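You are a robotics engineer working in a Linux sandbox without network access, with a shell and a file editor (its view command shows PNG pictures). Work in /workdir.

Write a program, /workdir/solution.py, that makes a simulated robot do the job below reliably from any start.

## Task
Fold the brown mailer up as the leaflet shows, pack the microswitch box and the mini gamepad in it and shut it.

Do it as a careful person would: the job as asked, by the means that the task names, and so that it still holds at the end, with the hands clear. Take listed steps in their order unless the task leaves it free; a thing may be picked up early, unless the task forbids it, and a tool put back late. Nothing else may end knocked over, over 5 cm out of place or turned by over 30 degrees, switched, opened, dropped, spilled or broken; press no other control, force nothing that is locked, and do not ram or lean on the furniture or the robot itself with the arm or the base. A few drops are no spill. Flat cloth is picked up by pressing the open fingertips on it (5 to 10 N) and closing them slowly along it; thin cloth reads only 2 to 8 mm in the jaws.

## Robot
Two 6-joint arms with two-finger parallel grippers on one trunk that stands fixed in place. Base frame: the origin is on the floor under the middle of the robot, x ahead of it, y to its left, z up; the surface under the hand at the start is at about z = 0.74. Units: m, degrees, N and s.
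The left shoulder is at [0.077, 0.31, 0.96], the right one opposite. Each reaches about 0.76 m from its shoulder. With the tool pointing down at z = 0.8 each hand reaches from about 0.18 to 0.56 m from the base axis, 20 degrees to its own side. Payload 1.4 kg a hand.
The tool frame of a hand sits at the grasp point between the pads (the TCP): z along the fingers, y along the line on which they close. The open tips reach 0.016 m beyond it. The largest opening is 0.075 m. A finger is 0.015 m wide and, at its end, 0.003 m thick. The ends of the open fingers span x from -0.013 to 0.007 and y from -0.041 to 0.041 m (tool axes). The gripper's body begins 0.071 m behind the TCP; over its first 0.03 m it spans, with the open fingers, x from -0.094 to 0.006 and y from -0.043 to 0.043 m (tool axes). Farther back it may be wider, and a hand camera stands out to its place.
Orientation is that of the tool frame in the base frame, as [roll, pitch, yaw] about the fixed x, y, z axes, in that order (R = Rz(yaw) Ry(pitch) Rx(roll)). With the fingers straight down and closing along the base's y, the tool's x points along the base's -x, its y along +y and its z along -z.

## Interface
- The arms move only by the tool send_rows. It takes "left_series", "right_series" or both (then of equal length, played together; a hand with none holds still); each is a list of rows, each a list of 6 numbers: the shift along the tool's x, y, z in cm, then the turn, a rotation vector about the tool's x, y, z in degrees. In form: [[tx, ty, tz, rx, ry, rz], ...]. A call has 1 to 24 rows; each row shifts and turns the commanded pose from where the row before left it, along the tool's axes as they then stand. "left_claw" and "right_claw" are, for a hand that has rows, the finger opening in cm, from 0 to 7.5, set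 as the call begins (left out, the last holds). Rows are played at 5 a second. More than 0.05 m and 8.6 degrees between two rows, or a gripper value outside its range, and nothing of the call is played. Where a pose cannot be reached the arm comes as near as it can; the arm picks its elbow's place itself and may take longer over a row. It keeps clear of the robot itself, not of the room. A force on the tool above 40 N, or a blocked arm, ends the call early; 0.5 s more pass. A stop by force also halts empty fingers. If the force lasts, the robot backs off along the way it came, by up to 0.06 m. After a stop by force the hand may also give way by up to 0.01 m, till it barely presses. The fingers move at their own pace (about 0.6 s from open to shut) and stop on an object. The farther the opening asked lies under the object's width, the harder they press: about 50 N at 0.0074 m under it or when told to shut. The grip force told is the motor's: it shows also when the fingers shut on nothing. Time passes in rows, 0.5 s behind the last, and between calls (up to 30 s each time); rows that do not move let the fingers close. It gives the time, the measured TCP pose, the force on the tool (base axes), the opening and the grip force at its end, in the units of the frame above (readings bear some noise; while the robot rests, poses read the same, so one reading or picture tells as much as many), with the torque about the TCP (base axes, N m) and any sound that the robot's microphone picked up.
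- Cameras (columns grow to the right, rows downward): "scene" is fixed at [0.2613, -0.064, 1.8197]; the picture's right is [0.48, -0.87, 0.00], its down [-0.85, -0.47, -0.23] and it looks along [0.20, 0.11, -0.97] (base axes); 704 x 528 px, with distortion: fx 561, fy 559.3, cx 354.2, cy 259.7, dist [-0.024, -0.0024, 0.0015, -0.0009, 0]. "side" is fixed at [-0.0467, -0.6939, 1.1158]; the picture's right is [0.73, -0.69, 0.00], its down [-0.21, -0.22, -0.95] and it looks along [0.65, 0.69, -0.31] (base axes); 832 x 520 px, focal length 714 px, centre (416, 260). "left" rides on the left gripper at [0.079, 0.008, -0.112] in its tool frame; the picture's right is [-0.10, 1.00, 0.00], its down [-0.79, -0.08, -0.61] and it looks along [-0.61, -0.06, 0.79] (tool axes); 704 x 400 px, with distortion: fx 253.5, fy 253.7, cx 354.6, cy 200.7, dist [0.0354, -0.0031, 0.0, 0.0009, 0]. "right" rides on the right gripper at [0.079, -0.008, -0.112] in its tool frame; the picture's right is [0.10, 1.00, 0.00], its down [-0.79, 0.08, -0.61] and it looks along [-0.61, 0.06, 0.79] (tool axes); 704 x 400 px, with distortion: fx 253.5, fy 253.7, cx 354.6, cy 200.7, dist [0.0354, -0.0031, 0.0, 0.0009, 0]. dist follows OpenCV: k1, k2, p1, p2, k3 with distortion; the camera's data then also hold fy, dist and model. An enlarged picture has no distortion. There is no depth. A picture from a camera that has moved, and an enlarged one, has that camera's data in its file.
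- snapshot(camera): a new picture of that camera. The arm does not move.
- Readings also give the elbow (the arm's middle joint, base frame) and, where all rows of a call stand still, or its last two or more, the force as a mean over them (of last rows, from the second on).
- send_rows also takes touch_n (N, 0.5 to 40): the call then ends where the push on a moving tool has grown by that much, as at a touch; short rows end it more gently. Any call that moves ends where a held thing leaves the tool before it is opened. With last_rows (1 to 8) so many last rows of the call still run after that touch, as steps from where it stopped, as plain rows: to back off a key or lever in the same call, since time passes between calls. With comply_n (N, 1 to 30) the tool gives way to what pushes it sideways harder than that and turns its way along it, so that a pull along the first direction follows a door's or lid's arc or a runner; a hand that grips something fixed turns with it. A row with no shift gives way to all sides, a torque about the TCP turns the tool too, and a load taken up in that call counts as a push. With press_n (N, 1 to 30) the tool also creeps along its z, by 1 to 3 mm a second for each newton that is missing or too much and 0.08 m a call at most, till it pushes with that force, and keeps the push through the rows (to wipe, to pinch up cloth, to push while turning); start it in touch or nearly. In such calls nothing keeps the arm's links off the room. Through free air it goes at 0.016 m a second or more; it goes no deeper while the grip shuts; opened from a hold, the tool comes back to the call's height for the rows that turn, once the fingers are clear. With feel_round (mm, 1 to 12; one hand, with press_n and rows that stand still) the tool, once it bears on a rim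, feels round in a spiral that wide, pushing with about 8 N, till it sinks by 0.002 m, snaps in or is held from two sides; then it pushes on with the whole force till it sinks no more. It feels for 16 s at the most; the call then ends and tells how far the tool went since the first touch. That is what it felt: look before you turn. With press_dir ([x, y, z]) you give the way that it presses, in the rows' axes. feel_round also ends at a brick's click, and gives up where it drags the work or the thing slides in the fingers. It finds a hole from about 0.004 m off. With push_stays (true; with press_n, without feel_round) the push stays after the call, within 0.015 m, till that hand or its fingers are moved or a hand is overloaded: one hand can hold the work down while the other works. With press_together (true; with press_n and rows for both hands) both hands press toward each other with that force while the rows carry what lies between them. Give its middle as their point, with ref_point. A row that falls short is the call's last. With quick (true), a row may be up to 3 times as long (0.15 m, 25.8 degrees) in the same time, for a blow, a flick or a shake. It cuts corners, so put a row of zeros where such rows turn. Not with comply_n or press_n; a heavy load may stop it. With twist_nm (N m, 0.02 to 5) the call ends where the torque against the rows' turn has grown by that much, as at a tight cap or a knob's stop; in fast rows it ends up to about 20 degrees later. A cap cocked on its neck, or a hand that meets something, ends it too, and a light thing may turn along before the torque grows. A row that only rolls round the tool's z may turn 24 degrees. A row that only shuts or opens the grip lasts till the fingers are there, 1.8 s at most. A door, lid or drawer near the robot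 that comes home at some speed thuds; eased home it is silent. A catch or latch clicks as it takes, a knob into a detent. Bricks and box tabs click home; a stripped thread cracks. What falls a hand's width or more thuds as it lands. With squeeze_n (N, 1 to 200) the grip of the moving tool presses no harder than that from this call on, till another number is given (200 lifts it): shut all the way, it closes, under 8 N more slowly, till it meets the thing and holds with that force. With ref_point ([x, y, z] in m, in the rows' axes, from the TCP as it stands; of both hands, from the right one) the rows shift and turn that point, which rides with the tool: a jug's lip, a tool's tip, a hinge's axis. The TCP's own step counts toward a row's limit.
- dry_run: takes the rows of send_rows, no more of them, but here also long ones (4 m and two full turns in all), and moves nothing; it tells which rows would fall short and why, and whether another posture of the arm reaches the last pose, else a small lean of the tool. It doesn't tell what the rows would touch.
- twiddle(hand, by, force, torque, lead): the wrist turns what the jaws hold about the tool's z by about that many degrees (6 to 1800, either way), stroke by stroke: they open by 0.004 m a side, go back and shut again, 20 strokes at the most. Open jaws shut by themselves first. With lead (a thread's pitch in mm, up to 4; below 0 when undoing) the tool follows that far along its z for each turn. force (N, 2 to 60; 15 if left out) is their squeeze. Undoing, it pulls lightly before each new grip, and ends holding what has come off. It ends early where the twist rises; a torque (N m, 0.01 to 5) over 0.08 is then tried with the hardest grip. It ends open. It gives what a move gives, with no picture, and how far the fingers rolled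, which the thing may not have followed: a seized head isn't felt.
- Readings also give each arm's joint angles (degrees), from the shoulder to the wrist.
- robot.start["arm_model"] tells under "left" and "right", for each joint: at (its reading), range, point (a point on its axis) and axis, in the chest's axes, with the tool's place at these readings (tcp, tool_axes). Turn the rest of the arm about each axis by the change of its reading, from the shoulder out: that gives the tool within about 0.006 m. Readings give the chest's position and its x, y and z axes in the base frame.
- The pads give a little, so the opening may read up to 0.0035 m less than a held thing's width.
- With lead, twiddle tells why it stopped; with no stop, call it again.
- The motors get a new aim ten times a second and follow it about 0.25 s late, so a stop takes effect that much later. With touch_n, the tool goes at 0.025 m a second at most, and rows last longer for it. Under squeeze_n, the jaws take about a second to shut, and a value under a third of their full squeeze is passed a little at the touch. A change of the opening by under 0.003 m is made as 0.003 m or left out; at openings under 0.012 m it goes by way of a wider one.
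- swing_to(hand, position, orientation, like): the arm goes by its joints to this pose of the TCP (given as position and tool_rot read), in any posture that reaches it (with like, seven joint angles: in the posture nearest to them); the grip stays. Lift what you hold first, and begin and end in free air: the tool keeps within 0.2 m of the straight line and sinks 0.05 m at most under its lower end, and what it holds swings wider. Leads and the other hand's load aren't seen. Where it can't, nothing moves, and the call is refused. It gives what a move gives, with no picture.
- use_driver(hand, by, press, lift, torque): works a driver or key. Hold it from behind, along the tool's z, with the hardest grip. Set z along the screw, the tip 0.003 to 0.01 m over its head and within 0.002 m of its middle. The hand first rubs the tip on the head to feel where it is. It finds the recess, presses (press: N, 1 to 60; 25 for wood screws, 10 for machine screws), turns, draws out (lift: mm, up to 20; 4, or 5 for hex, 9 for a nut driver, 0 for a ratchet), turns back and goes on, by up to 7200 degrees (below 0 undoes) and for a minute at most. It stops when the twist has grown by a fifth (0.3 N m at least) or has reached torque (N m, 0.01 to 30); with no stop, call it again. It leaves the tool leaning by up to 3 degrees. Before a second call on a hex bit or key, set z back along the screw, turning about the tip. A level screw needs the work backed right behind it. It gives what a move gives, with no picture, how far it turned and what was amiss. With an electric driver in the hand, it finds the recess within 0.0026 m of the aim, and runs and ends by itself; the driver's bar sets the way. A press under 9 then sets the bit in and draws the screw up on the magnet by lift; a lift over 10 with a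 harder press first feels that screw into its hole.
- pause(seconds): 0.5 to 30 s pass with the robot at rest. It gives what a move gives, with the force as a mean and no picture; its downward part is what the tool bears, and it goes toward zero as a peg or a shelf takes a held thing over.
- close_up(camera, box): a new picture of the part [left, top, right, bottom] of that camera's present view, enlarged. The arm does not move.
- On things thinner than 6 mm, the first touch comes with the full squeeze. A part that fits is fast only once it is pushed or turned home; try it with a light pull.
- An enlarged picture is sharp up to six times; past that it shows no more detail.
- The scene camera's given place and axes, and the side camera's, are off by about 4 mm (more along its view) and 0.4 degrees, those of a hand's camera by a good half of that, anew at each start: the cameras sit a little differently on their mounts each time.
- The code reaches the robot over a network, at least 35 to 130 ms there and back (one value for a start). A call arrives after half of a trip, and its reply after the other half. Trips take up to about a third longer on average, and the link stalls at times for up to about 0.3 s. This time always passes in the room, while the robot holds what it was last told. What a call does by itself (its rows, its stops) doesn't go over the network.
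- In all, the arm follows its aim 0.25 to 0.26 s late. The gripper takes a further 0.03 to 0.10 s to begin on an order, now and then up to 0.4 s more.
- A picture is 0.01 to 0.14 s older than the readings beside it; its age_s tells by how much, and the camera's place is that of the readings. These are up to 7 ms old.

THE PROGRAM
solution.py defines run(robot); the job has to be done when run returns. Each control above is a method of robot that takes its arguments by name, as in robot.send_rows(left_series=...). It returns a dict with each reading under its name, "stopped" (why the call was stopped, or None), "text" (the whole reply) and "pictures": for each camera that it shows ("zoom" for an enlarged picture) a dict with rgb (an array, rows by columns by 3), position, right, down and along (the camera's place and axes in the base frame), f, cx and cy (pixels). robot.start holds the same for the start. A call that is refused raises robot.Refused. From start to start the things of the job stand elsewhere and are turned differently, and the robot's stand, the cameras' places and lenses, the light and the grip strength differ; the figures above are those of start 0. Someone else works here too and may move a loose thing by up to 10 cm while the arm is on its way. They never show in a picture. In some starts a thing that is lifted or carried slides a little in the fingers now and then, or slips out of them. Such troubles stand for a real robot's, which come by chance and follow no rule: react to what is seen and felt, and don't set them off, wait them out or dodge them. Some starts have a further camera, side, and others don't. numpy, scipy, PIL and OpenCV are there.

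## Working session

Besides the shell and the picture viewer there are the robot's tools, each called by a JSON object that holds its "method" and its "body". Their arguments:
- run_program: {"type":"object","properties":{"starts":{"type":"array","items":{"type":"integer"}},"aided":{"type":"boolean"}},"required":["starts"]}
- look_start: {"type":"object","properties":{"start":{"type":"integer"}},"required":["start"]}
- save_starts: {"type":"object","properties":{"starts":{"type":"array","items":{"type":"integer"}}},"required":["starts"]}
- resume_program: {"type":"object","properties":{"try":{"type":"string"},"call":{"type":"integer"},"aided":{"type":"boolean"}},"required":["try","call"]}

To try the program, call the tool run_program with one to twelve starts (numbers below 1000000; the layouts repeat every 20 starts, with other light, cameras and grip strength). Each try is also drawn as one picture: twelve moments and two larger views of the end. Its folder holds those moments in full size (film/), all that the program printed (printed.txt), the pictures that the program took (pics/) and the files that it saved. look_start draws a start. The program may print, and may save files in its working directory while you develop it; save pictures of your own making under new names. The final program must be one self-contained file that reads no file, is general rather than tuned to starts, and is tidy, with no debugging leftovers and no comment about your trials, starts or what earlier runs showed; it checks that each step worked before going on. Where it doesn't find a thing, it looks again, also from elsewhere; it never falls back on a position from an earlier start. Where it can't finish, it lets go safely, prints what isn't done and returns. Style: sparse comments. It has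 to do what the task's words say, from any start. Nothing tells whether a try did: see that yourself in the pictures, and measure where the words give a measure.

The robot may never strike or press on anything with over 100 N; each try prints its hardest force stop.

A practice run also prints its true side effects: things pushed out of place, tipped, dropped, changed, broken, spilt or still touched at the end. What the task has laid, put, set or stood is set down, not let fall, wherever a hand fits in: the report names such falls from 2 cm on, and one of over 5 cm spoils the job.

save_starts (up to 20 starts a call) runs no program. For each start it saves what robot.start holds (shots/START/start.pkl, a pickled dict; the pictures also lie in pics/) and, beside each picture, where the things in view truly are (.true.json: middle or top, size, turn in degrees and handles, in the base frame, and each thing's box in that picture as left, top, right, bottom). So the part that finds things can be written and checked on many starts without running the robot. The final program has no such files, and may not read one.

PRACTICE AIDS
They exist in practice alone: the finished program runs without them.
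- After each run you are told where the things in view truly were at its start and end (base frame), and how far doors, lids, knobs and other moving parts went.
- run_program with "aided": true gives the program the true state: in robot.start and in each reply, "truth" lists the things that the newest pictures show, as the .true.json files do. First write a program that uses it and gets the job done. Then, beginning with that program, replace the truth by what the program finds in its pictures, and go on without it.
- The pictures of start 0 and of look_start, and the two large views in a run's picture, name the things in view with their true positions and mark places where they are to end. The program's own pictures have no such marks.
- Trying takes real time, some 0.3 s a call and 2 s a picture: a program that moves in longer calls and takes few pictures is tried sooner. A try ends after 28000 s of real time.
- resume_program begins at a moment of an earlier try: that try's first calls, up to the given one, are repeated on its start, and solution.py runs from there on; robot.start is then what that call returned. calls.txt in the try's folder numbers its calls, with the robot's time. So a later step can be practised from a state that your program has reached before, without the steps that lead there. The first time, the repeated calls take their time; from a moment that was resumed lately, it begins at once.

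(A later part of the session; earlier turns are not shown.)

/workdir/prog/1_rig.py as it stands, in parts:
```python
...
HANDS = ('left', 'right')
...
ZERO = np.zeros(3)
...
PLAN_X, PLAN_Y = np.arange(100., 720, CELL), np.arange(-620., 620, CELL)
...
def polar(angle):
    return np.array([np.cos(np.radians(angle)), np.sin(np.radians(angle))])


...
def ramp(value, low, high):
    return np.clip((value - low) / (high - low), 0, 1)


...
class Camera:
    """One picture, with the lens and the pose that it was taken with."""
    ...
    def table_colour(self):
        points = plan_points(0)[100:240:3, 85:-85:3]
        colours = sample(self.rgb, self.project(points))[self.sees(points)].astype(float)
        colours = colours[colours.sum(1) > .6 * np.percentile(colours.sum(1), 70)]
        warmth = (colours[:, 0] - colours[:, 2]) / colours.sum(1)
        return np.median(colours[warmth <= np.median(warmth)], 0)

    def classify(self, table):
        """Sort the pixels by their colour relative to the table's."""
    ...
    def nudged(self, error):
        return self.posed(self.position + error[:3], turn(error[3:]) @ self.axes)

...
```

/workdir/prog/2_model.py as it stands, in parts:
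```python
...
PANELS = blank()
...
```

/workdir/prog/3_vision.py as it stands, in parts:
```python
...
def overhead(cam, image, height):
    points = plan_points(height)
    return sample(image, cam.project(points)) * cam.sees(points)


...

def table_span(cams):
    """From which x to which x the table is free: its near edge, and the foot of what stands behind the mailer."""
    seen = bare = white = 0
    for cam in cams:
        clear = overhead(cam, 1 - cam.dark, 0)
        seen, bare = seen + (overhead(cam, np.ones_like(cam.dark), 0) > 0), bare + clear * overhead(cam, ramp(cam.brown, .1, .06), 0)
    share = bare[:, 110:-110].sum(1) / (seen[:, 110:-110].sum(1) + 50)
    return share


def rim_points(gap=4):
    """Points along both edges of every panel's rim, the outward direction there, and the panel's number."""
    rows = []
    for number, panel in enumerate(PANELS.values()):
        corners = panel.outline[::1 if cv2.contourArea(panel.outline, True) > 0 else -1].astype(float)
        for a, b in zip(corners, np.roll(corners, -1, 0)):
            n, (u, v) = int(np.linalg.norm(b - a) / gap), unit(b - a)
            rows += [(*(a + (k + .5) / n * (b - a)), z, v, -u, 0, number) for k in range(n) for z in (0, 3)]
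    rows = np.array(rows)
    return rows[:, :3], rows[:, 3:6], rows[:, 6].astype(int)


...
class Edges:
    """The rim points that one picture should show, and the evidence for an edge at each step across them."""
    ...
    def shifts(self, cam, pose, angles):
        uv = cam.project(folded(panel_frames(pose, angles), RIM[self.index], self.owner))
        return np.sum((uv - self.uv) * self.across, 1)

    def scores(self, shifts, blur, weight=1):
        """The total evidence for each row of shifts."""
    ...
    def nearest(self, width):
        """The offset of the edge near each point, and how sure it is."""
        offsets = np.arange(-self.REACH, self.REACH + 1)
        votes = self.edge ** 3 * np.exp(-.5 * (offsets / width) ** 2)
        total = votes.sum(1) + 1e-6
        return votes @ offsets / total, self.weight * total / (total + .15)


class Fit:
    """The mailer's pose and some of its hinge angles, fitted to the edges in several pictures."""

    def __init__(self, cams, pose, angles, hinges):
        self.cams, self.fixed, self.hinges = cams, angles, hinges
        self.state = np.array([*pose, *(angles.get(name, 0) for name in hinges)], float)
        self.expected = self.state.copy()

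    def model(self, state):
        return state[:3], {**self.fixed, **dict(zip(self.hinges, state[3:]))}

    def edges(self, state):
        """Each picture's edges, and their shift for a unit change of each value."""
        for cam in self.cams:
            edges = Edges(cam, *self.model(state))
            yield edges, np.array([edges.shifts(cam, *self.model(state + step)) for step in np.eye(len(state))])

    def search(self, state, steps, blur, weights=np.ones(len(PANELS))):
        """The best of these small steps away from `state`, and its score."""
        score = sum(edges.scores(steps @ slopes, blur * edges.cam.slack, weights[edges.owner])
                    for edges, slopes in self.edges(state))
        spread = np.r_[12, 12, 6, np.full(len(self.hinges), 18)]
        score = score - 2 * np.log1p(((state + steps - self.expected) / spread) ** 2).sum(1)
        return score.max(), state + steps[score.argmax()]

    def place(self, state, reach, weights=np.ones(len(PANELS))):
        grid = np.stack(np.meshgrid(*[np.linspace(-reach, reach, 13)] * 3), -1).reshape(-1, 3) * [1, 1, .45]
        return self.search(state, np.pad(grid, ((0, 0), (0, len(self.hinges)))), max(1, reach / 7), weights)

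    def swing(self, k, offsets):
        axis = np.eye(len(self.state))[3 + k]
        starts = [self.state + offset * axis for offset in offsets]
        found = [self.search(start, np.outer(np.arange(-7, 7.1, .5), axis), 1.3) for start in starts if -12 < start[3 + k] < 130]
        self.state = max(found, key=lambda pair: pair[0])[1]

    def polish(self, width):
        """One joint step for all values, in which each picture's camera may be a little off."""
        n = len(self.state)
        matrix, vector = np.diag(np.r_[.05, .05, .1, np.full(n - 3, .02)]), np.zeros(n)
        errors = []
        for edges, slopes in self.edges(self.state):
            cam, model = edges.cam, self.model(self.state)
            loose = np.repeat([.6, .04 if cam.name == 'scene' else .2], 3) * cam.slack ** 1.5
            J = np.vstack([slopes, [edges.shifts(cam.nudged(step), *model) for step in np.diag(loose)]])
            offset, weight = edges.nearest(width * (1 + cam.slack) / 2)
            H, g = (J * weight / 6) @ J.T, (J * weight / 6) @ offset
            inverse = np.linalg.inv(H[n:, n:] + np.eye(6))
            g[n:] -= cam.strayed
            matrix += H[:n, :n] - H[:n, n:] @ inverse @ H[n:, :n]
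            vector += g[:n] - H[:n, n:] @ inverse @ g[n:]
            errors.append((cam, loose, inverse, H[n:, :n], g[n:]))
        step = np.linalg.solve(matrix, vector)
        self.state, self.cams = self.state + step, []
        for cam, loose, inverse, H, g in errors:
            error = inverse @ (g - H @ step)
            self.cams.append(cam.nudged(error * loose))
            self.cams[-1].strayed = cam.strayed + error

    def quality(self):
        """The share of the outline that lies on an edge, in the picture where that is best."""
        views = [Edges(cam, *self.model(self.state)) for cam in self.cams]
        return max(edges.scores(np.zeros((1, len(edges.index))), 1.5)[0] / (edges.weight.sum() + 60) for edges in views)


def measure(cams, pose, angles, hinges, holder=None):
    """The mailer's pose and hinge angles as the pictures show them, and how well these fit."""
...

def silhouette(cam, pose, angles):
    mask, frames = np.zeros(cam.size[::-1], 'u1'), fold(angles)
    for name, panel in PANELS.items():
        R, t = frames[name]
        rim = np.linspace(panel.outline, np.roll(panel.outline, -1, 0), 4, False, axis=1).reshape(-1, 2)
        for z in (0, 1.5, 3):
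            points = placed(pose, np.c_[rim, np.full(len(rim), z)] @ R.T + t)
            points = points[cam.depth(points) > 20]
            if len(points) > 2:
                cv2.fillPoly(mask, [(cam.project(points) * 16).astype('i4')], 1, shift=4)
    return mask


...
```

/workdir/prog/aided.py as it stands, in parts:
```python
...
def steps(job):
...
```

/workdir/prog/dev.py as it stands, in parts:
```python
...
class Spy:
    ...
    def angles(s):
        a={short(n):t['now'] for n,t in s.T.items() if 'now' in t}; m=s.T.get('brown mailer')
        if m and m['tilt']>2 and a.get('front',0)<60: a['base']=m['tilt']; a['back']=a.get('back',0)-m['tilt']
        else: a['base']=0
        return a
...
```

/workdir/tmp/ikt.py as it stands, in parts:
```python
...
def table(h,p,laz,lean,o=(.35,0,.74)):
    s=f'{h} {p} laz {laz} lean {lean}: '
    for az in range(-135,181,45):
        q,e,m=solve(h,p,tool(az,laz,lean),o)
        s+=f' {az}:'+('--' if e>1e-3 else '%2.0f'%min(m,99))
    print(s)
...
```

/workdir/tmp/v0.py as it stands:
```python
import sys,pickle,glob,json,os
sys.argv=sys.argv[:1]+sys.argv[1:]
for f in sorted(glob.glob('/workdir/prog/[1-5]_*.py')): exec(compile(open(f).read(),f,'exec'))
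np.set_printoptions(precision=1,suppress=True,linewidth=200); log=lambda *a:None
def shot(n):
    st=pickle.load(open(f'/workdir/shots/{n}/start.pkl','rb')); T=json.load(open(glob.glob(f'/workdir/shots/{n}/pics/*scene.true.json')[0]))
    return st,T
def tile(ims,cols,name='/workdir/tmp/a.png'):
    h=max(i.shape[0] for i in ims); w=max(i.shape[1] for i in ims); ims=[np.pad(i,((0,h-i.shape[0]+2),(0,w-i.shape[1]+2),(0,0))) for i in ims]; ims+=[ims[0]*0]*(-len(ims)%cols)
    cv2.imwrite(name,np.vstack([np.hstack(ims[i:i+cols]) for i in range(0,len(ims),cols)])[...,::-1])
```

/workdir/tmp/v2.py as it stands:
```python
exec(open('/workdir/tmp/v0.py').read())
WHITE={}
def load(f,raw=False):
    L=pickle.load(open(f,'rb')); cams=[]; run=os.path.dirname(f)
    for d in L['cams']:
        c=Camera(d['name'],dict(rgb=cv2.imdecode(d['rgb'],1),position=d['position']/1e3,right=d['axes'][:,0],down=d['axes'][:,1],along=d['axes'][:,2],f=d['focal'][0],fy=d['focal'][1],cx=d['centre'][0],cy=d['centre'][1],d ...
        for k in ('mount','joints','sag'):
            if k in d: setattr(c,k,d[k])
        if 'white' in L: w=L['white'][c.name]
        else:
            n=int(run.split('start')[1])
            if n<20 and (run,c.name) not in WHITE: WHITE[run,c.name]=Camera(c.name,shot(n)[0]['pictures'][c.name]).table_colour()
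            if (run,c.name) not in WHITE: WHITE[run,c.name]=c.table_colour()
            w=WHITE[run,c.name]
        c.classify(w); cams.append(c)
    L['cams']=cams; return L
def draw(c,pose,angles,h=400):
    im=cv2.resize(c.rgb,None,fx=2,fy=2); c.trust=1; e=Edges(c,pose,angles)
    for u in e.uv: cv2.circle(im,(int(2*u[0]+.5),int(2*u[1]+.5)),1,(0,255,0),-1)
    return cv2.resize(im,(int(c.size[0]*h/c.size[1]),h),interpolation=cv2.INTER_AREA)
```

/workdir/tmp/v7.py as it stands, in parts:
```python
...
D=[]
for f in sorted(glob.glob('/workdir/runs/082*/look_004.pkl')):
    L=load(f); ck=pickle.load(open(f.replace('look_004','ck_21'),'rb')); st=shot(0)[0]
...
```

```bash
cd /workdir; cat > tmp/v8.py <<'E'
# v8.py glob [noise] [all]: measure() against truth on recorded looks
exec(open('/workdir/tmp/v2.py').read())
import time
from multiprocessing import Pool
cv2.setNumThreads(1)
ab=lambda n:''.join(w[0] for w in n.split()).upper() if ' ' in n else n
noise=float(sys.argv[2]) if len(sys.argv)>2 else 0
def one(f):
    L=load(f)
    if 'hinges' not in L: return
    rng=np.random.default_rng(abs(hash(f[-7:-4]))%1); rng=np.random.default_rng(int(f[-7:-4]))
    pose,ang=L['prior']; ang=dict(ang); pose=pose+rng.uniform(-1,1,3)*[1,1,.5]*noise
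    for h in L['hinges']: ang[h]=ang.get(h,0)+rng.uniform(-1,1)*noise
    t0=time.time(); p,a,q=measure(L['cams'],pose,ang,L['hinges'],L['holder']); dt=time.time()-t0
    tp=L['true'][0]+L['shift']; ta=L['true'][1]
    return f,L['tag'],p-tp,pose-tp,{h:(a[h],ta.get(h,0)) for h in L['hinges']},q,dt
F=sorted(x for g in sys.argv[1].split(',') for x in glob.glob(f'/workdir/runs/{g}/look_*.pkl'))
R=[r for r in Pool(2).map(one,F) if r]
for run in sorted({os.path.dirname(r[0]) for r in R}):
    S=[r for r in R if os.path.dirname(r[0])==run]; med=np.median([r[2] for r in S],0)
    print(run[-12:],'median',med,'n',len(S),'q %.2f-%.2f'%(min(r[5] for r in S),max(r[5] for r in S)),'t %.1f'%np.mean([r[6] for r in S]))
    for f,tag,e,e0,A,q,dt in S:
        bad=np.any(abs(e-med)>(2.5,2.5,1.5)) or any(abs(a-t)>(1.5 if h=='back' else 4 if h in('lid','base','front') else 7) for h,(a,t) in A.items())
        if bad or 'all' in sys.argv: print(' ',f[-7:-4],tag[:10],'e(%d %d %.1f)'%(*np.round(e-med)[:2],(e-med)[2]),'prior(%d %d %d)'%tuple(e0),' '.join('%s %.1f/%.1f'%(ab(h),*v) for h,v in A.items()),'q%.2f'%q,'*'*int(bad))
E
python3 tmp/v8.py 081_start0 0 all
```

```text
s/081_start0 median [ 1.1 -0.  -0.2] n 33 q 0.16-0.41 t 1.2
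  031 drag e(-1 0 0.1) prior(-5 12 -8)  q0.27 
  042 drag e(-1 0 -0.0) prior(0 1 -1)  q0.26 
  053 lift_edge e(-1 -1 -0.1) prior(-3 2 -1) base 32.0/32.0 q0.20 
  063 tip_base e(-1 -1 -0.0) prior(0 0 0) base 31.3/31.0 q0.26 
  069 tip_base e(-1 0 -0.4) prior(-3 -7 5) base 28.2/28.0 q0.28 
  085 crease_bac e(0 0 -0.2) prior(0 0 0) base 79.8/80.0 lid 0.7/0.1 q0.30 
  093 stand_wall e(0 -1 0.0) prior(2 -3 0) back 70.1/70.4 lid 0.7/0.1 q0.22 
  098 shift e(-1 -1 0.1) prior(0 0 0) back 69.6/70.6 lid 1.3/0.1 q0.26 
  109 fold_flap e(0 0 -0.4) prior(0 0 0) RBE 91.0/89.6 q0.16 
  120 fold_flap e(0 0 -0.3) prior(0 0 0) RFE 86.2/88.5 q0.18 
  130 hold_front e(0 0 -0.1) prior(1 0 0)  q0.16 
  141 fold_flap e(0 0 0.2) prior(1 0 0) LBE 88.2/89.0 q0.18 
  152 fold_flap e(0 0 0.3) prior(0 0 0) LFE 86.5/88.6 q0.19 
  161 pinch_ears e(0 0 0.2) prior(0 0 0) back 80.8/80.5 q0.22 
  172 pinch_ears e(0 -1 0.0) prior(-4 -2 0) front 87.6/86.9 back 86.4/86.2 q0.24 
  202 seat e(-1 -2 0.2) prior(0 1 0) RO 90.9/89.6 back 85.3/86.0 lid 1.0/0.1 q0.29 
  212 hold_front e(-6 0 -0.7) prior(0 0 0)  q0.25 *
  238 seat e(0 0 0.1) prior(0 0 0) LO 89.9/89.6 back 89.2/89.3 lid 0.6/0.1 q0.21 
  252 pack e(-1 0 -0.2) prior(0 0 0)  q0.35 
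  265 pack e(1 0 -0.1) prior(3 -2 -1)  q0.35 
  271 hold_front e(2 -1 -0.5) prior(0 0 0)  q0.28 
  285 pack e(1 1 0.6) prior(0 -1 0)  q0.34 
  297 pack e(1 0 0.6) prior(0 0 0)  q0.35 
  303 hold_front e(1 0 -0.2) prior(1 0 0)  q0.24 
  308 swing_back e(1 0 -0.2) prior(0 2 0)  q0.24 
  319 fold_flap e(2 0 -0.4) prior(0 0 0) RW 82.5/82.1 q0.31 
  329 hold_front e(2 1 0.4) prior(0 0 0)  q0.23 
  340 fold_flap e(2 1 1.2) prior(0 0 0) LW 98.7/83.5 q0.22 *
  347 <lambda> e(0 0 0.3) prior(0 -1 0) lid -1.4/-1.5 q0.33 
  361 lower_lid e(-1 0 -0.5) prior(12 6 -1) lid 44.7/39.8 q0.41 *
  374 leave_tuck e(-2 0 0.0) prior(2 0 -1) lid 55.4/53.1 tuck 25.6/22.4 q0.41 
  395 leave_tuck e(-1 0 0.1) prior(8 -5 -10) lid 44.8/44.2 tuck 51.6/61.5 q0.40 *
  417 leave_tuck e(-1 1 0.1) prior(6 2 -1) lid 93.4/91.5 tuck 99.5/88.1 q0.39 *
```

```bash
cd /workdir; cat > tmp/v9.py <<'E'
# v9.py run:look,... : overlay fit (green) and truth (red), cropped
exec(open('/workdir/tmp/v2.py').read())
ims=[]
for k in sys.argv[1].split(','):
    r,n=k.split(':'); L=load(glob.glob(f'/workdir/runs/{r}/look_{n}.pkl')[0])
    p,a,q=measure(L['cams'],*L['prior'],L['hinges'],L['holder']); tp=L['true'][0]+L['shift']; ta={**L['true'][1]}
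    print(k,p,tp,{h:(round(a[h]),round(ta.get(h,0))) for h in a if abs(a[h]-ta.get(h,0))>3},'%.2f'%q)
    for c in L['cams']:
        e=Edges(c,p,a); e2=Edges(c,tp,ta)
        if len(e.uv)<5: ims.append(np.zeros((10,10,3),'u1')); continue
        lo,hi=np.r_[e.uv,e2.uv].min(0)-12,np.r_[e.uv,e2.uv].max(0)+12; z=min(440/(hi-lo)[0],330/(hi-lo)[1])
        im=cv2.warpAffine(c.rgb,np.array([[z,0,-z*lo[0]],[0,z,-z*lo[1]]]),(440,330),flags=cv2.INTER_CUBIC); im=(255*(im/255)**.7).astype('u1')
        for E,col in ((e2,(255,0,0)),(e,(0,255,0))):
            for u in (E.uv-lo)*z: im[min(329,int(u[1]+.5)),min(439,int(u[0]+.5))]=col
        ims.append(im)
tile(ims,3)
E
python3 tmp/v9.py 081_start0:361,081_start0:395,081_start0:340
```

```text
081_start0:361 [388.1  -2.8 -88.7] [388.2  -2.5 -88. ] {'lid': (45, 40), 'right top': (90, 95), 'right inner': (90, 85), 'right wing': (82, 87), 'left wing': (84, 87)} 0.41
081_start0:395 [378.6   2.8 -77.1] [378.2   2.5 -77. ] {'right top': (90, 94), 'right inner': (90, 86), 'right wing': (82, 88), 'left wing': (84, 88), 'tuck': (52, 62)} 0.40
081_start0:340 [403.4   3.7 -88.2] [400.2   2.5 -89.3] {'right top': (90, 81), 'right inner': (90, 98), 'left top': (90, 81), 'left inner': (90, 98), 'left wing': (99, 84)} 0.22
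```

View /workdir/tmp/a.png

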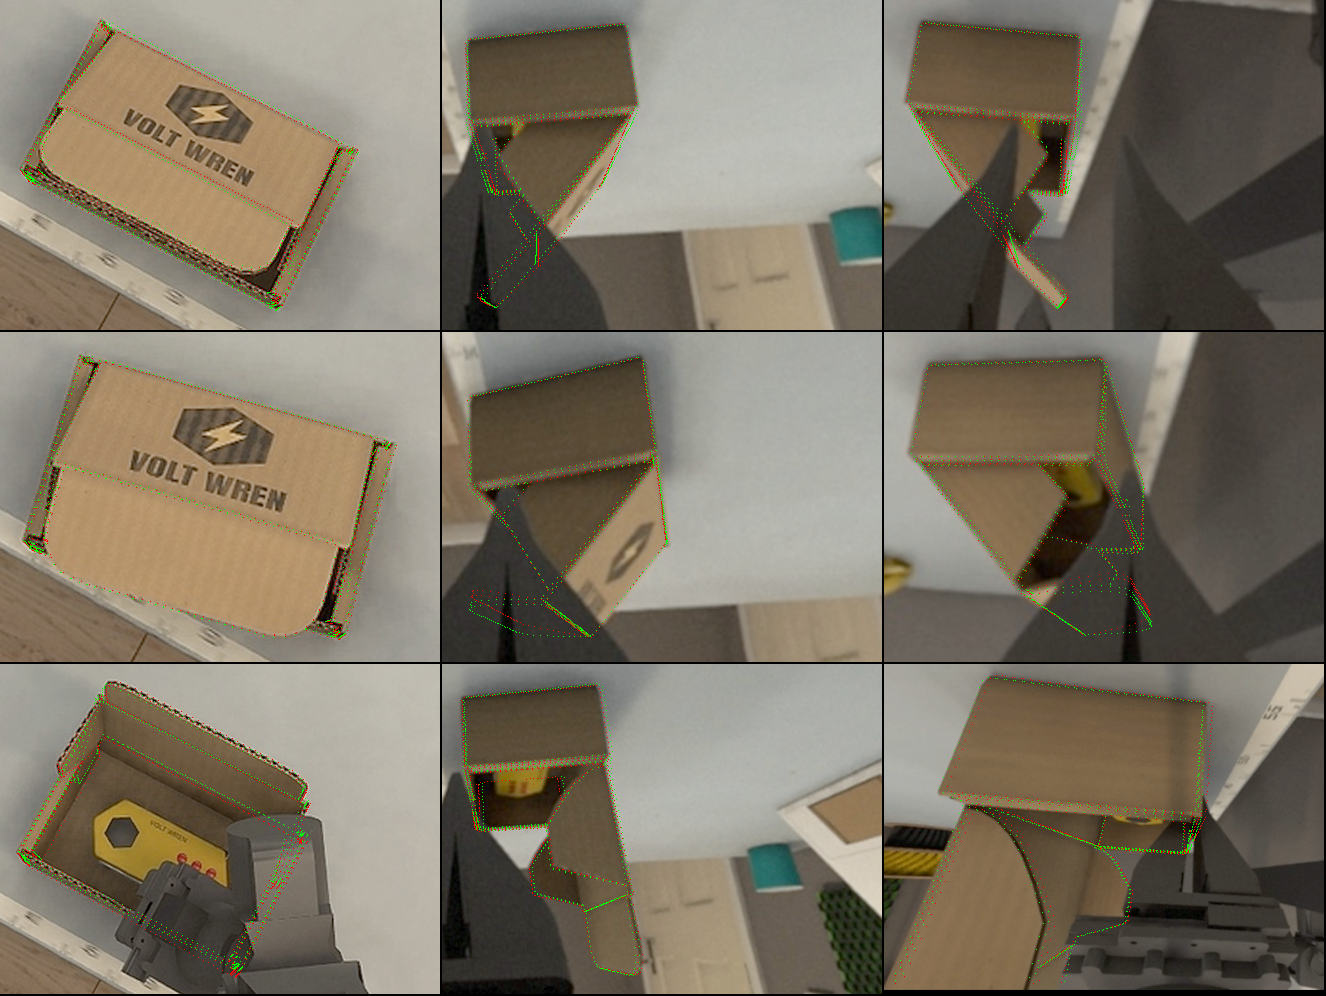

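```bash
cd /workdir; grep -A12 -E '^== 308' runs/081_start0/log.txt | cut -c1-100; python3 tmp/v8.py '081_start*' 12; python3 tmp/v8.py '07[2-9]_*,080_*' 6 | cut -c1-120 | tail -40
```

```text
== 308 square t477 
  fold_flap r(126 64 132)e(-2 0 -4)F(-1 -3 -2)w0 
  fold_flap r(104 27 122)e(-3 -3 5)F(-1 -4 1)w0 front=91 RW=26
  fold_flap r(79 11 119)e(-9 -9 -1)F(-2 -8 5)w0 lid=5 RW=70
  fold_flap r(54 26 125)e(-2 3 -1)F(-6 6 0)w0 lid=-2 RW=127
  fold_flap r(44 49 124)e(0 4 0)F(-4 8 -2)w0 lid=-4 RW=160
  fold_flap r(93 16 120)e(0 4 1)F(0 5 -2)w0 RW=82
  fold_flap r(153 -34 130)e(1 -1 1)F(1 -6 2)w0 lid=-1
== 319 RW t496 
  hold_front r(40 -50 34)e(-2 2 0)F(-1 -1 -1)w35 
  hold_front r(41 -51 34)e(1 -3 -1)F(0 0 -15)w2 
  let_go l(-45 -50 37)e(1 1 1)F(2 6 0)w2 
  let_go l(-155 -70 122)e(3 2 -1)F(0 -1 1)w30 
s/081_start0 median [ 1.1  0.1 -0.2] n 33 q 0.16-0.41 t 1.2
  212 hold_front e(-6 0 -0.7) prior(1 -4 0)  q0.25 *
  238 seat e(0 2 0.0) prior(-2 8 5) LO 99.5/89.6 back 89.3/89.3 lid 0.5/0.1 q0.21 *
  340 fold_flap e(2 1 1.2) prior(7 1 3) LW 100.5/83.5 q0.23 *
  361 lower_lid e(-1 0 -0.5) prior(9 5 -4) lid 44.7/39.8 q0.41 *
  395 leave_tuck e(-1 0 0.2) prior(-2 -1 -5) lid 44.8/44.2 tuck 48.9/61.5 q0.40 *
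  417 leave_tuck e(-1 1 0.1) prior(16 0 2) lid 93.4/91.5 tuck 103.4/88.1 q0.39 *
s/081_start1 median [0.4 0.2 0.1] n 17 q 0.13-0.28 t 1.5
s/081_start3 median [0.5 0.1 0.2] n 18 q 0.15-0.29 t 1.1
  183 pinch_ears e(0 -3 0.1) prior(10 9 2) back 79.6/79.5 q0.26 *
  235 hold_front e(-3 0 -0.8) prior(0 -11 -5)  q0.26 *
s/072_start7 median [-0.  -1.2  0. ] n 4 q 0.23-0.28 t 0.6
s/073_start7 median [0.5 0.5 0.1] n 8 q 0.16-0.27 t 1.1
s/076_start7 median [ 1.4 -0.  -0. ] n 14 q 0.24-0.45 t 0.8
  349 lower_lid e(-1 0 -0.2) prior(1 0 2) lid 46.3/42.2 q0.43 *
s/077_start7 median [ 0.4  0.4 -0.1] n 2 q 0.40-0.42 t 1.1
s/078_start7 median [-0.5 -0.1  0.1] n 4 q 0.42-0.46 t 1.0
  383 leave_tuck e(1 0 -0.0) prior(-3 2 0) lid 47.4/47.1 tuck 51.6/63.2 q0.46 *
s/080_start7 median [0.2 0.2 0. ] n 1 q 0.39-0.39 t 0.8
```

```bash
cd /workdir; python3 tmp/v9.py 081_start0:212,081_start0:238
```

```text
081_start0:212 [411.8  13.9 -88.7] [416.2  13.5 -87.8] {'right top': (90, 81), 'right inner': (90, 98)} 0.25
081_start0:238 [414.6   3.  -89.1] [413.2   2.5 -89. ] {'right top': (90, 81), 'right inner': (90, 98), 'left top': (90, 81), 'left inner': (90, 98)} 0.21
```

View /workdir/tmp/a.png

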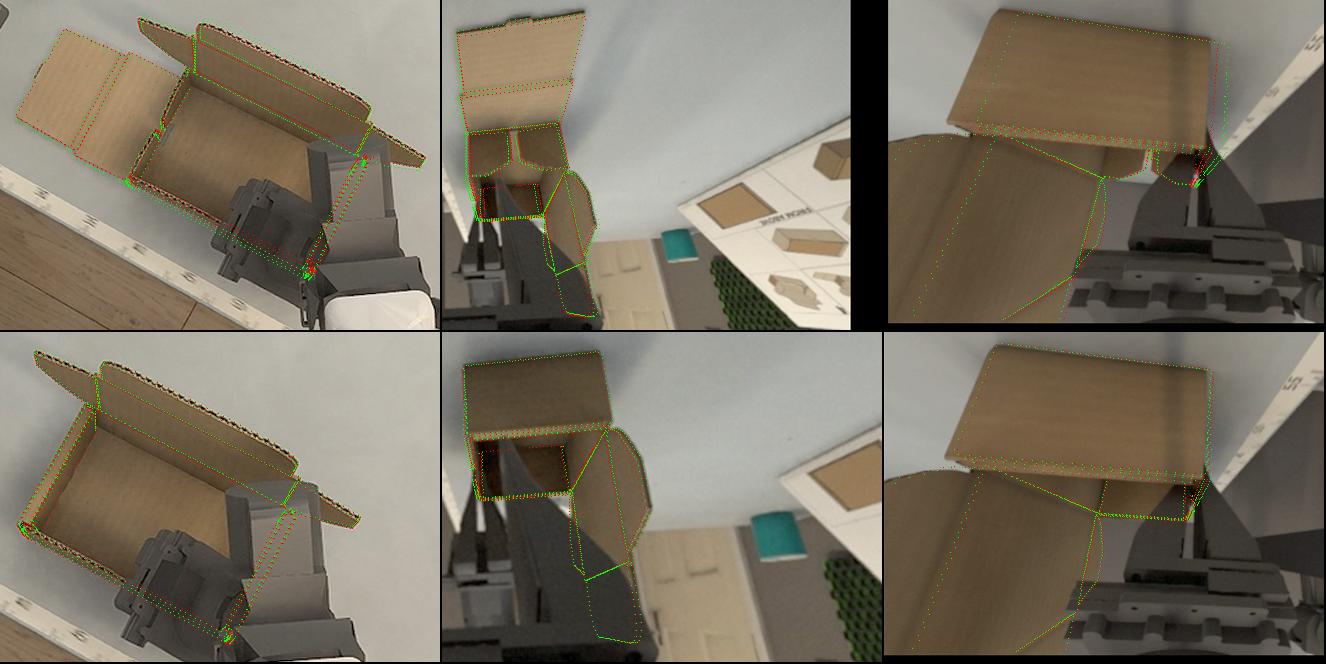

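```bash
cd /workdir; cat > tmp/v10.py <<'E'
exec(open('/workdir/tmp/v2.py').read())
D=[(f[-15:-13],L['cams']) for f in sorted(glob.glob('/workdir/runs/082*/look_004.pkl')) for L in [load(f)]]
for n in (0,1,7,8,10,12,14,16,17,18,19,11):
    st,T=shot(n); C=[Camera(k,st['pictures'][k]) for k in ('scene','left','right')]
    for c in C: c.classify(c.table_colour())
    D.append((n,C))
ims=[]
for n,C in D:
    bare=np.max([overhead(c,(1-c.dark)*ramp(c.brown,.09,.05)*(1-c.blue),0) for c in C],0)
    white=overhead(C[0],ramp(C[0].light,.12,.25)*ramp(C[0].brown,.1,.06),0); card=np.max([overhead(c,c.card,0) for c in C],0)
    im=(np.dstack([card,bare*.6+white*.4,bare*.6+white*.4])*255).astype('u1')[::-1,::-1][:,60:-60]; im=cv2.resize(im,None,fx=.58,fy=.58,interpolation=cv2.INTER_AREA); cv2.putText(im,str(n),(3,14),0,.5,(255,255,0)); ims.append(im)
tile(ims,5)
E
python3 tmp/v10.py
```

```text
(no output)
```

View /workdir/tmp/a.png

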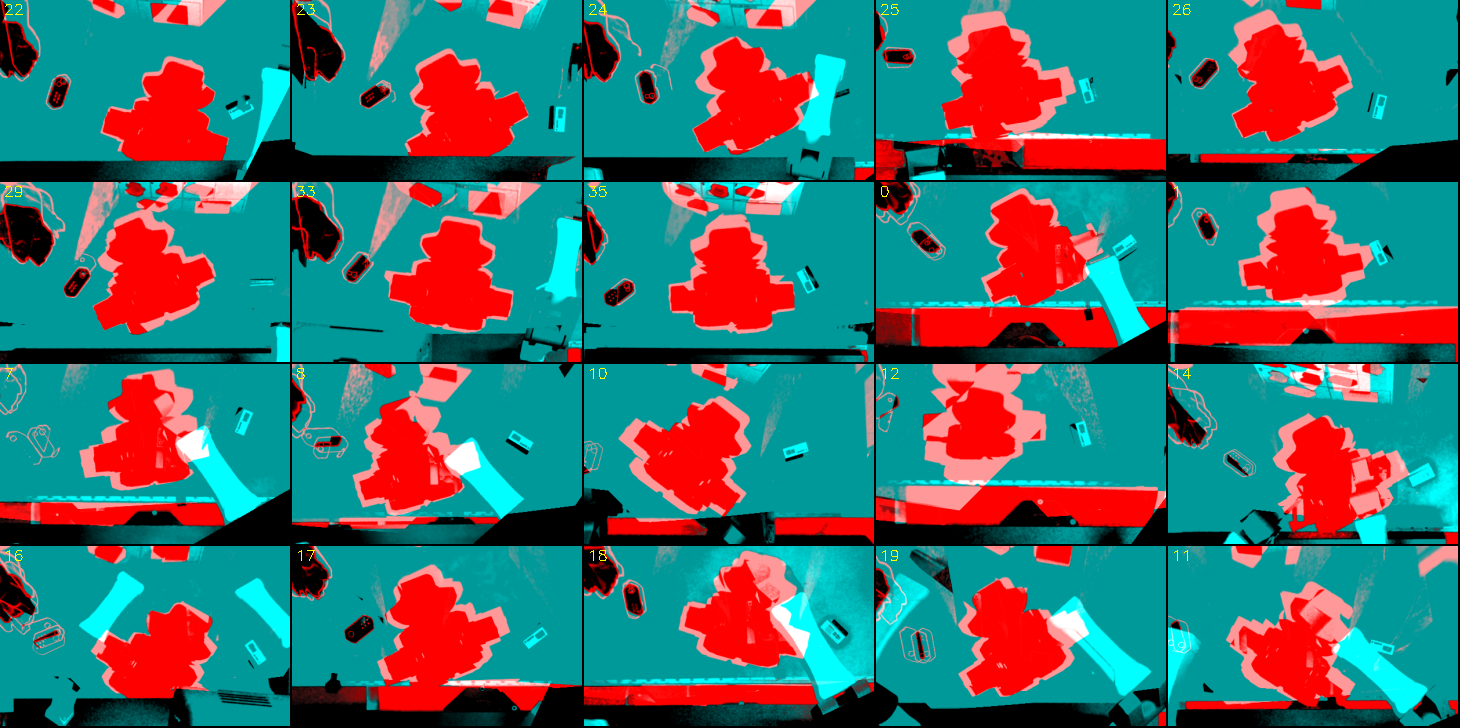

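```bash
cd /workdir; python3 - <<'E'
p='prog/3_vision.py'; s=open(p).read()
a=s.index('def table_span'); b=s.index('def rim_points')
s=s[:a]+'''def bare_table(cams):
    """A map of where any of these pictures shows bare table."""
    return np.max([overhead(cam, (1 - cam.dark) * (1 - cam.blue) * ramp(cam.brown, .09, .05), 0) for cam in cams], 0) > .5


def table_edge(cams, pose):
    beside = (overhead(cams[0], silhouette(cams[0], pose, {}), 0) == 0) & (abs(PLAN_Y) < 480)
    share = (bare_table(cams) & beside).sum(1) / beside.sum(1)
    return PLAN_X[(share < .45) & (PLAN_X < 350)].max(initial=PLAN_X[0])


'''+s[b:]
a=s.index('class Fit:'); b=s.index('def silhouette')
s=s[:a]+'''class Fit:
    """The mailer's pose and some of its hinge angles, fitted to the edges in several pictures."""

    def __init__(self, cams, pose, angles, spreads):
        """`spreads` names the hinges to fit, and tells how far each is likely to be from its angle in `angles`."""
        self.cams, self.angles, self.hinges = cams, angles, list(spreads)
        self.spread = np.array([12, 12, 6, *spreads.values()])
        self.state = self.expected = np.array([*pose, *(angles.get(name, 0) for name in spreads)], float)
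        unsure = {None: False}
        for name, panel in PANELS.items():
            unsure[name] = name in spreads or unsure[panel.parent]
        self.steady = np.array([.15 if unsure[name] else 1 for name in PANELS])

    def model(self, state):
        return state[:3], {**self.angles, **dict(zip(self.hinges, state[3:]))}

    def edges(self, state):
        """Each picture's edges, and their shift for a unit change of each value."""
        for cam in self.cams:
            edges = Edges(cam, *self.model(state))
            yield edges, np.array([edges.shifts(cam, *self.model(state + step)) for step in np.eye(len(state))])

    def search(self, starts, steps, blur, weights=np.ones(len(PANELS))):
        """Go to the best of these small steps away from any of the starts."""
        found = []
        for start in starts:
            score = sum(edges.scores(steps @ slopes, blur * edges.cam.slack, weights[edges.owner])
                        for edges, slopes in self.edges(start))
            score = score - 2 * np.log1p(((start + steps - self.expected) / self.spread) ** 2).sum(1)
            found.append((score.max(), *(start + steps[score.argmax()])))
        self.state = np.array(max(found)[1:])

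    def place(self, reach, weights=np.ones(len(PANELS)), offsets=(ZERO,), count=13):
        grid = np.stack(np.meshgrid(*[np.linspace(-reach, reach, count)] * 3), -1).reshape(-1, 3) * [1, 1, .45]
        axes = np.eye(len(self.state))[:3]
        self.search(self.state + offsets @ axes, grid @ axes, max(1, 1.7 * reach / count), weights)

    def swing(self, reach):
        for k, axis in enumerate(np.eye(len(self.state))[3:], 3):
            offsets = [offset for offset in range(-reach, reach + 1, 14)
                       if offset == 0 or -15 < self.state[k] + offset < 130 and abs(offset) < 6 * self.spread[k]]
            self.search(self.state + np.outer(offsets, axis), np.outer(np.arange(-7, 7.1, .5), axis), 1.3)

    def polish(self, width):
        """One joint step for all values, in which each picture's camera may be a little off."""
        n = len(self.state)
        pull = 1 / (self.spread ** 2 + (self.expected - self.state) ** 2)
        matrix, vector, errors = np.diag(pull + .02), pull * (self.expected - self.state), []
        for edges, slopes in self.edges(self.state):
            cam, model = edges.cam, self.model(self.state)
            loose = np.repeat([.6, .2 if cam.name in HANDS else .04], 3) * cam.slack ** 1.5
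            J = np.vstack([slopes, [edges.shifts(cam.nudged(step), *model) for step in np.diag(loose)]])
            offset, weight = edges.nearest(width * (1 + cam.slack) / 2)
            H, g = (J * weight / 6) @ J.T, (J * weight / 6) @ offset - np.r_[np.zeros(n), cam.strayed]
            inverse = np.linalg.inv(H[n:, n:] + np.eye(6))
            matrix += H[:n, :n] - H[:n, n:] @ inverse @ H[n:, :n]
            vector += g[:n] - H[:n, n:] @ inverse @ g[n:]
            errors.append((cam, loose, inverse, H[n:, :n], g[n:]))
        step = np.linalg.solve(matrix, vector)
        self.state, self.cams = self.state + step, []
        for cam, loose, inverse, H, g in errors:
            error = inverse @ (g - H @ step)
            self.cams.append(cam.nudged(error * loose))
            self.cams[-1].strayed = cam.strayed + error

    def solve(self, offsets=(ZERO,)):
        """How well the best fit lies on the edges, its pose and its angles."""
        self.place(22, self.steady if len(offsets) == 1 else self.steady ** .3, offsets, 13 if len(offsets) == 1 else 9)
        self.place(7, self.steady)
        self.swing(98)
        self.place(7)
        self.swing(0)
        for width in (3, 2.5, 2, 1.5, 1.5):
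            self.polish(width)
        views = [Edges(cam, *self.model(self.state)) for cam in self.cams]
        score = sum(edges.scores(np.zeros((1, len(edges.index))), 1.5)[0] for edges in views)
        return score / (sum(edges.weight.sum() for edges in views) + 60), *self.model(self.state)


def measure(cams, pose, angles, spreads, holder):
    """Fit the mailer near `pose`, and if that fits badly, also much farther around."""
    for cam in cams:
        cam.slack, cam.trust = (3, .3) if cam.name == holder else (1.7, .7) if cam.name in HANDS else (1, 1)
        cam.strayed = np.zeros(6)
    best = Fit(cams, pose, angles, spreads).solve()
    if best[0] < WIDE and not holder:
        around = [(x, y, yaw) for x in range(-88, 89, 44) for y in range(-88, 89, 44) for yaw in (-20, 0, 20)]
        best = max(best, Fit(cams, pose, angles, spreads).solve(around), key=lambda fit: fit[0])
    return best


WIDE = 0
'''+s[b:]
open(p,'w').write(s)
p='tmp/v8.py'; s=open(p).read()
s=s.replace("p,a,q=measure(L['cams'],pose,ang,L['hinges'],L['holder'])","q,p,a=measure(L['cams'],pose,ang,spreads(L,ang),L['holder'])")
s=s.replace("{h:(a[h],ta.get(h,0)) for h in L['hinges']},q,dt","{h:(a[h],ta.get(h,0)) for h in spreads(L,ang)},q,dt,L['holder']").replace("A,q,dt in S","A,q,dt,hold in S").replace("'q%.2f'%q,","'q%.2f'%q,(hold or '-')[0],")
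s=s.replace("for h in L['hinges']: ang[h]=ang.get(h,0)+rng.uniform(-1,1)*noise","for h in L['hinges']: ang[h]=ang.get(h,0)+rng.uniform(-1,1)*min(noise,12)")
s=s.replace("pose=pose+rng.uniform(-1,1,3)*[1,1,.5]*noise","pose=pose+(rng.uniform(-1,1,3)*[1,1,.5]*noise if noise<30 else np.r_[polar(rng.uniform(0,360))*rng.uniform(35,noise),rng.uniform(-20,20)])")
s=s.replace("    pose,ang=L['prior']","    if noise>=30 and L['holder']: return\n    pose,ang=L['prior']")
s+="    print('  q free',np.round(sorted(r[5]*100 for r in S if not r[7])).astype(int),'held',np.round(sorted(r[5]*100 for r in S if r[7])).astype(int))\n"
open(p,'w').write(s)
open('tmp/v2.py','a').write('''
def spreads(L,ang): return L.get('spreads') or {**({'back':3} if ang.get('back',0)>45 else {}),**{h:18 for h in L['hinges']}}
''')
s=open('tmp/v9.py').read().replace("p,a,q=measure(L['cams'],*L['prior'],L['hinges'],L['holder'])","q,p,a=measure(L['cams'],*L['prior'],spreads(L,L['prior'][1]),L['holder'])"); open('tmp/v9.py','w').write(s)
E
python3 tmp/v8.py '081_start*' 8;  python3 tmp/v8.py '081_start*' 100 | grep -E 'free'
```

```text
s/081_start0 median [ 0.8 -0.  -0.2] n 33 q 0.15-0.38 t 1.3
  238 seat e(1 2 -0.0) prior(-2 6 3) back 89.4/89.3 LO 99.3/89.6 lid 0.4/0.1 q0.18 r *
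  340 fold_flap e(0 1 0.8) prior(5 0 2) back 88.5/89.2 LW 99.0/83.5 q0.19 r *
  347 <lambda> e(0 0 0.4) prior(-3 0 1) back 91.6/89.3 lid -4.6/-1.5 q0.33 - *
  395 leave_tuck e(0 0 0.2) prior(1 -2 -6) back 90.0/89.5 lid 44.1/44.2 tuck 53.1/61.5 q0.35 - *
  q free [18 24 26 26 26 28 29 30 32 32 33 35 37 38 38] held [15 18 18 19 19 21 24 24 24 24 25 25 26 26 26 27 28 29]
s/081_start1 median [0.2 0.1 0.2] n 17 q 0.12-0.27 t 1.5
  q free [14 20 24 25 26] held [12 18 19 19 21 22 22 23 24 25 26 27]
s/081_start3 median [0.3 0.2 0.2] n 18 q 0.08-0.29 t 1.3
  183 pinch_ears e(0 -3 0.1) prior(7 6 1) back 79.6/79.5 q0.11 r *
  q free [13 22 27 27 28 29 29] held [ 8 11 18 19 21 21 21 22 24 25 27]
  q free [ 6  7 10 18 24 26 26 28 29 31 32 33 35 37 38] held []
  q free [14 20 24 25 26] held []
  q free [10 22 27 27 28 28 29] held []
```

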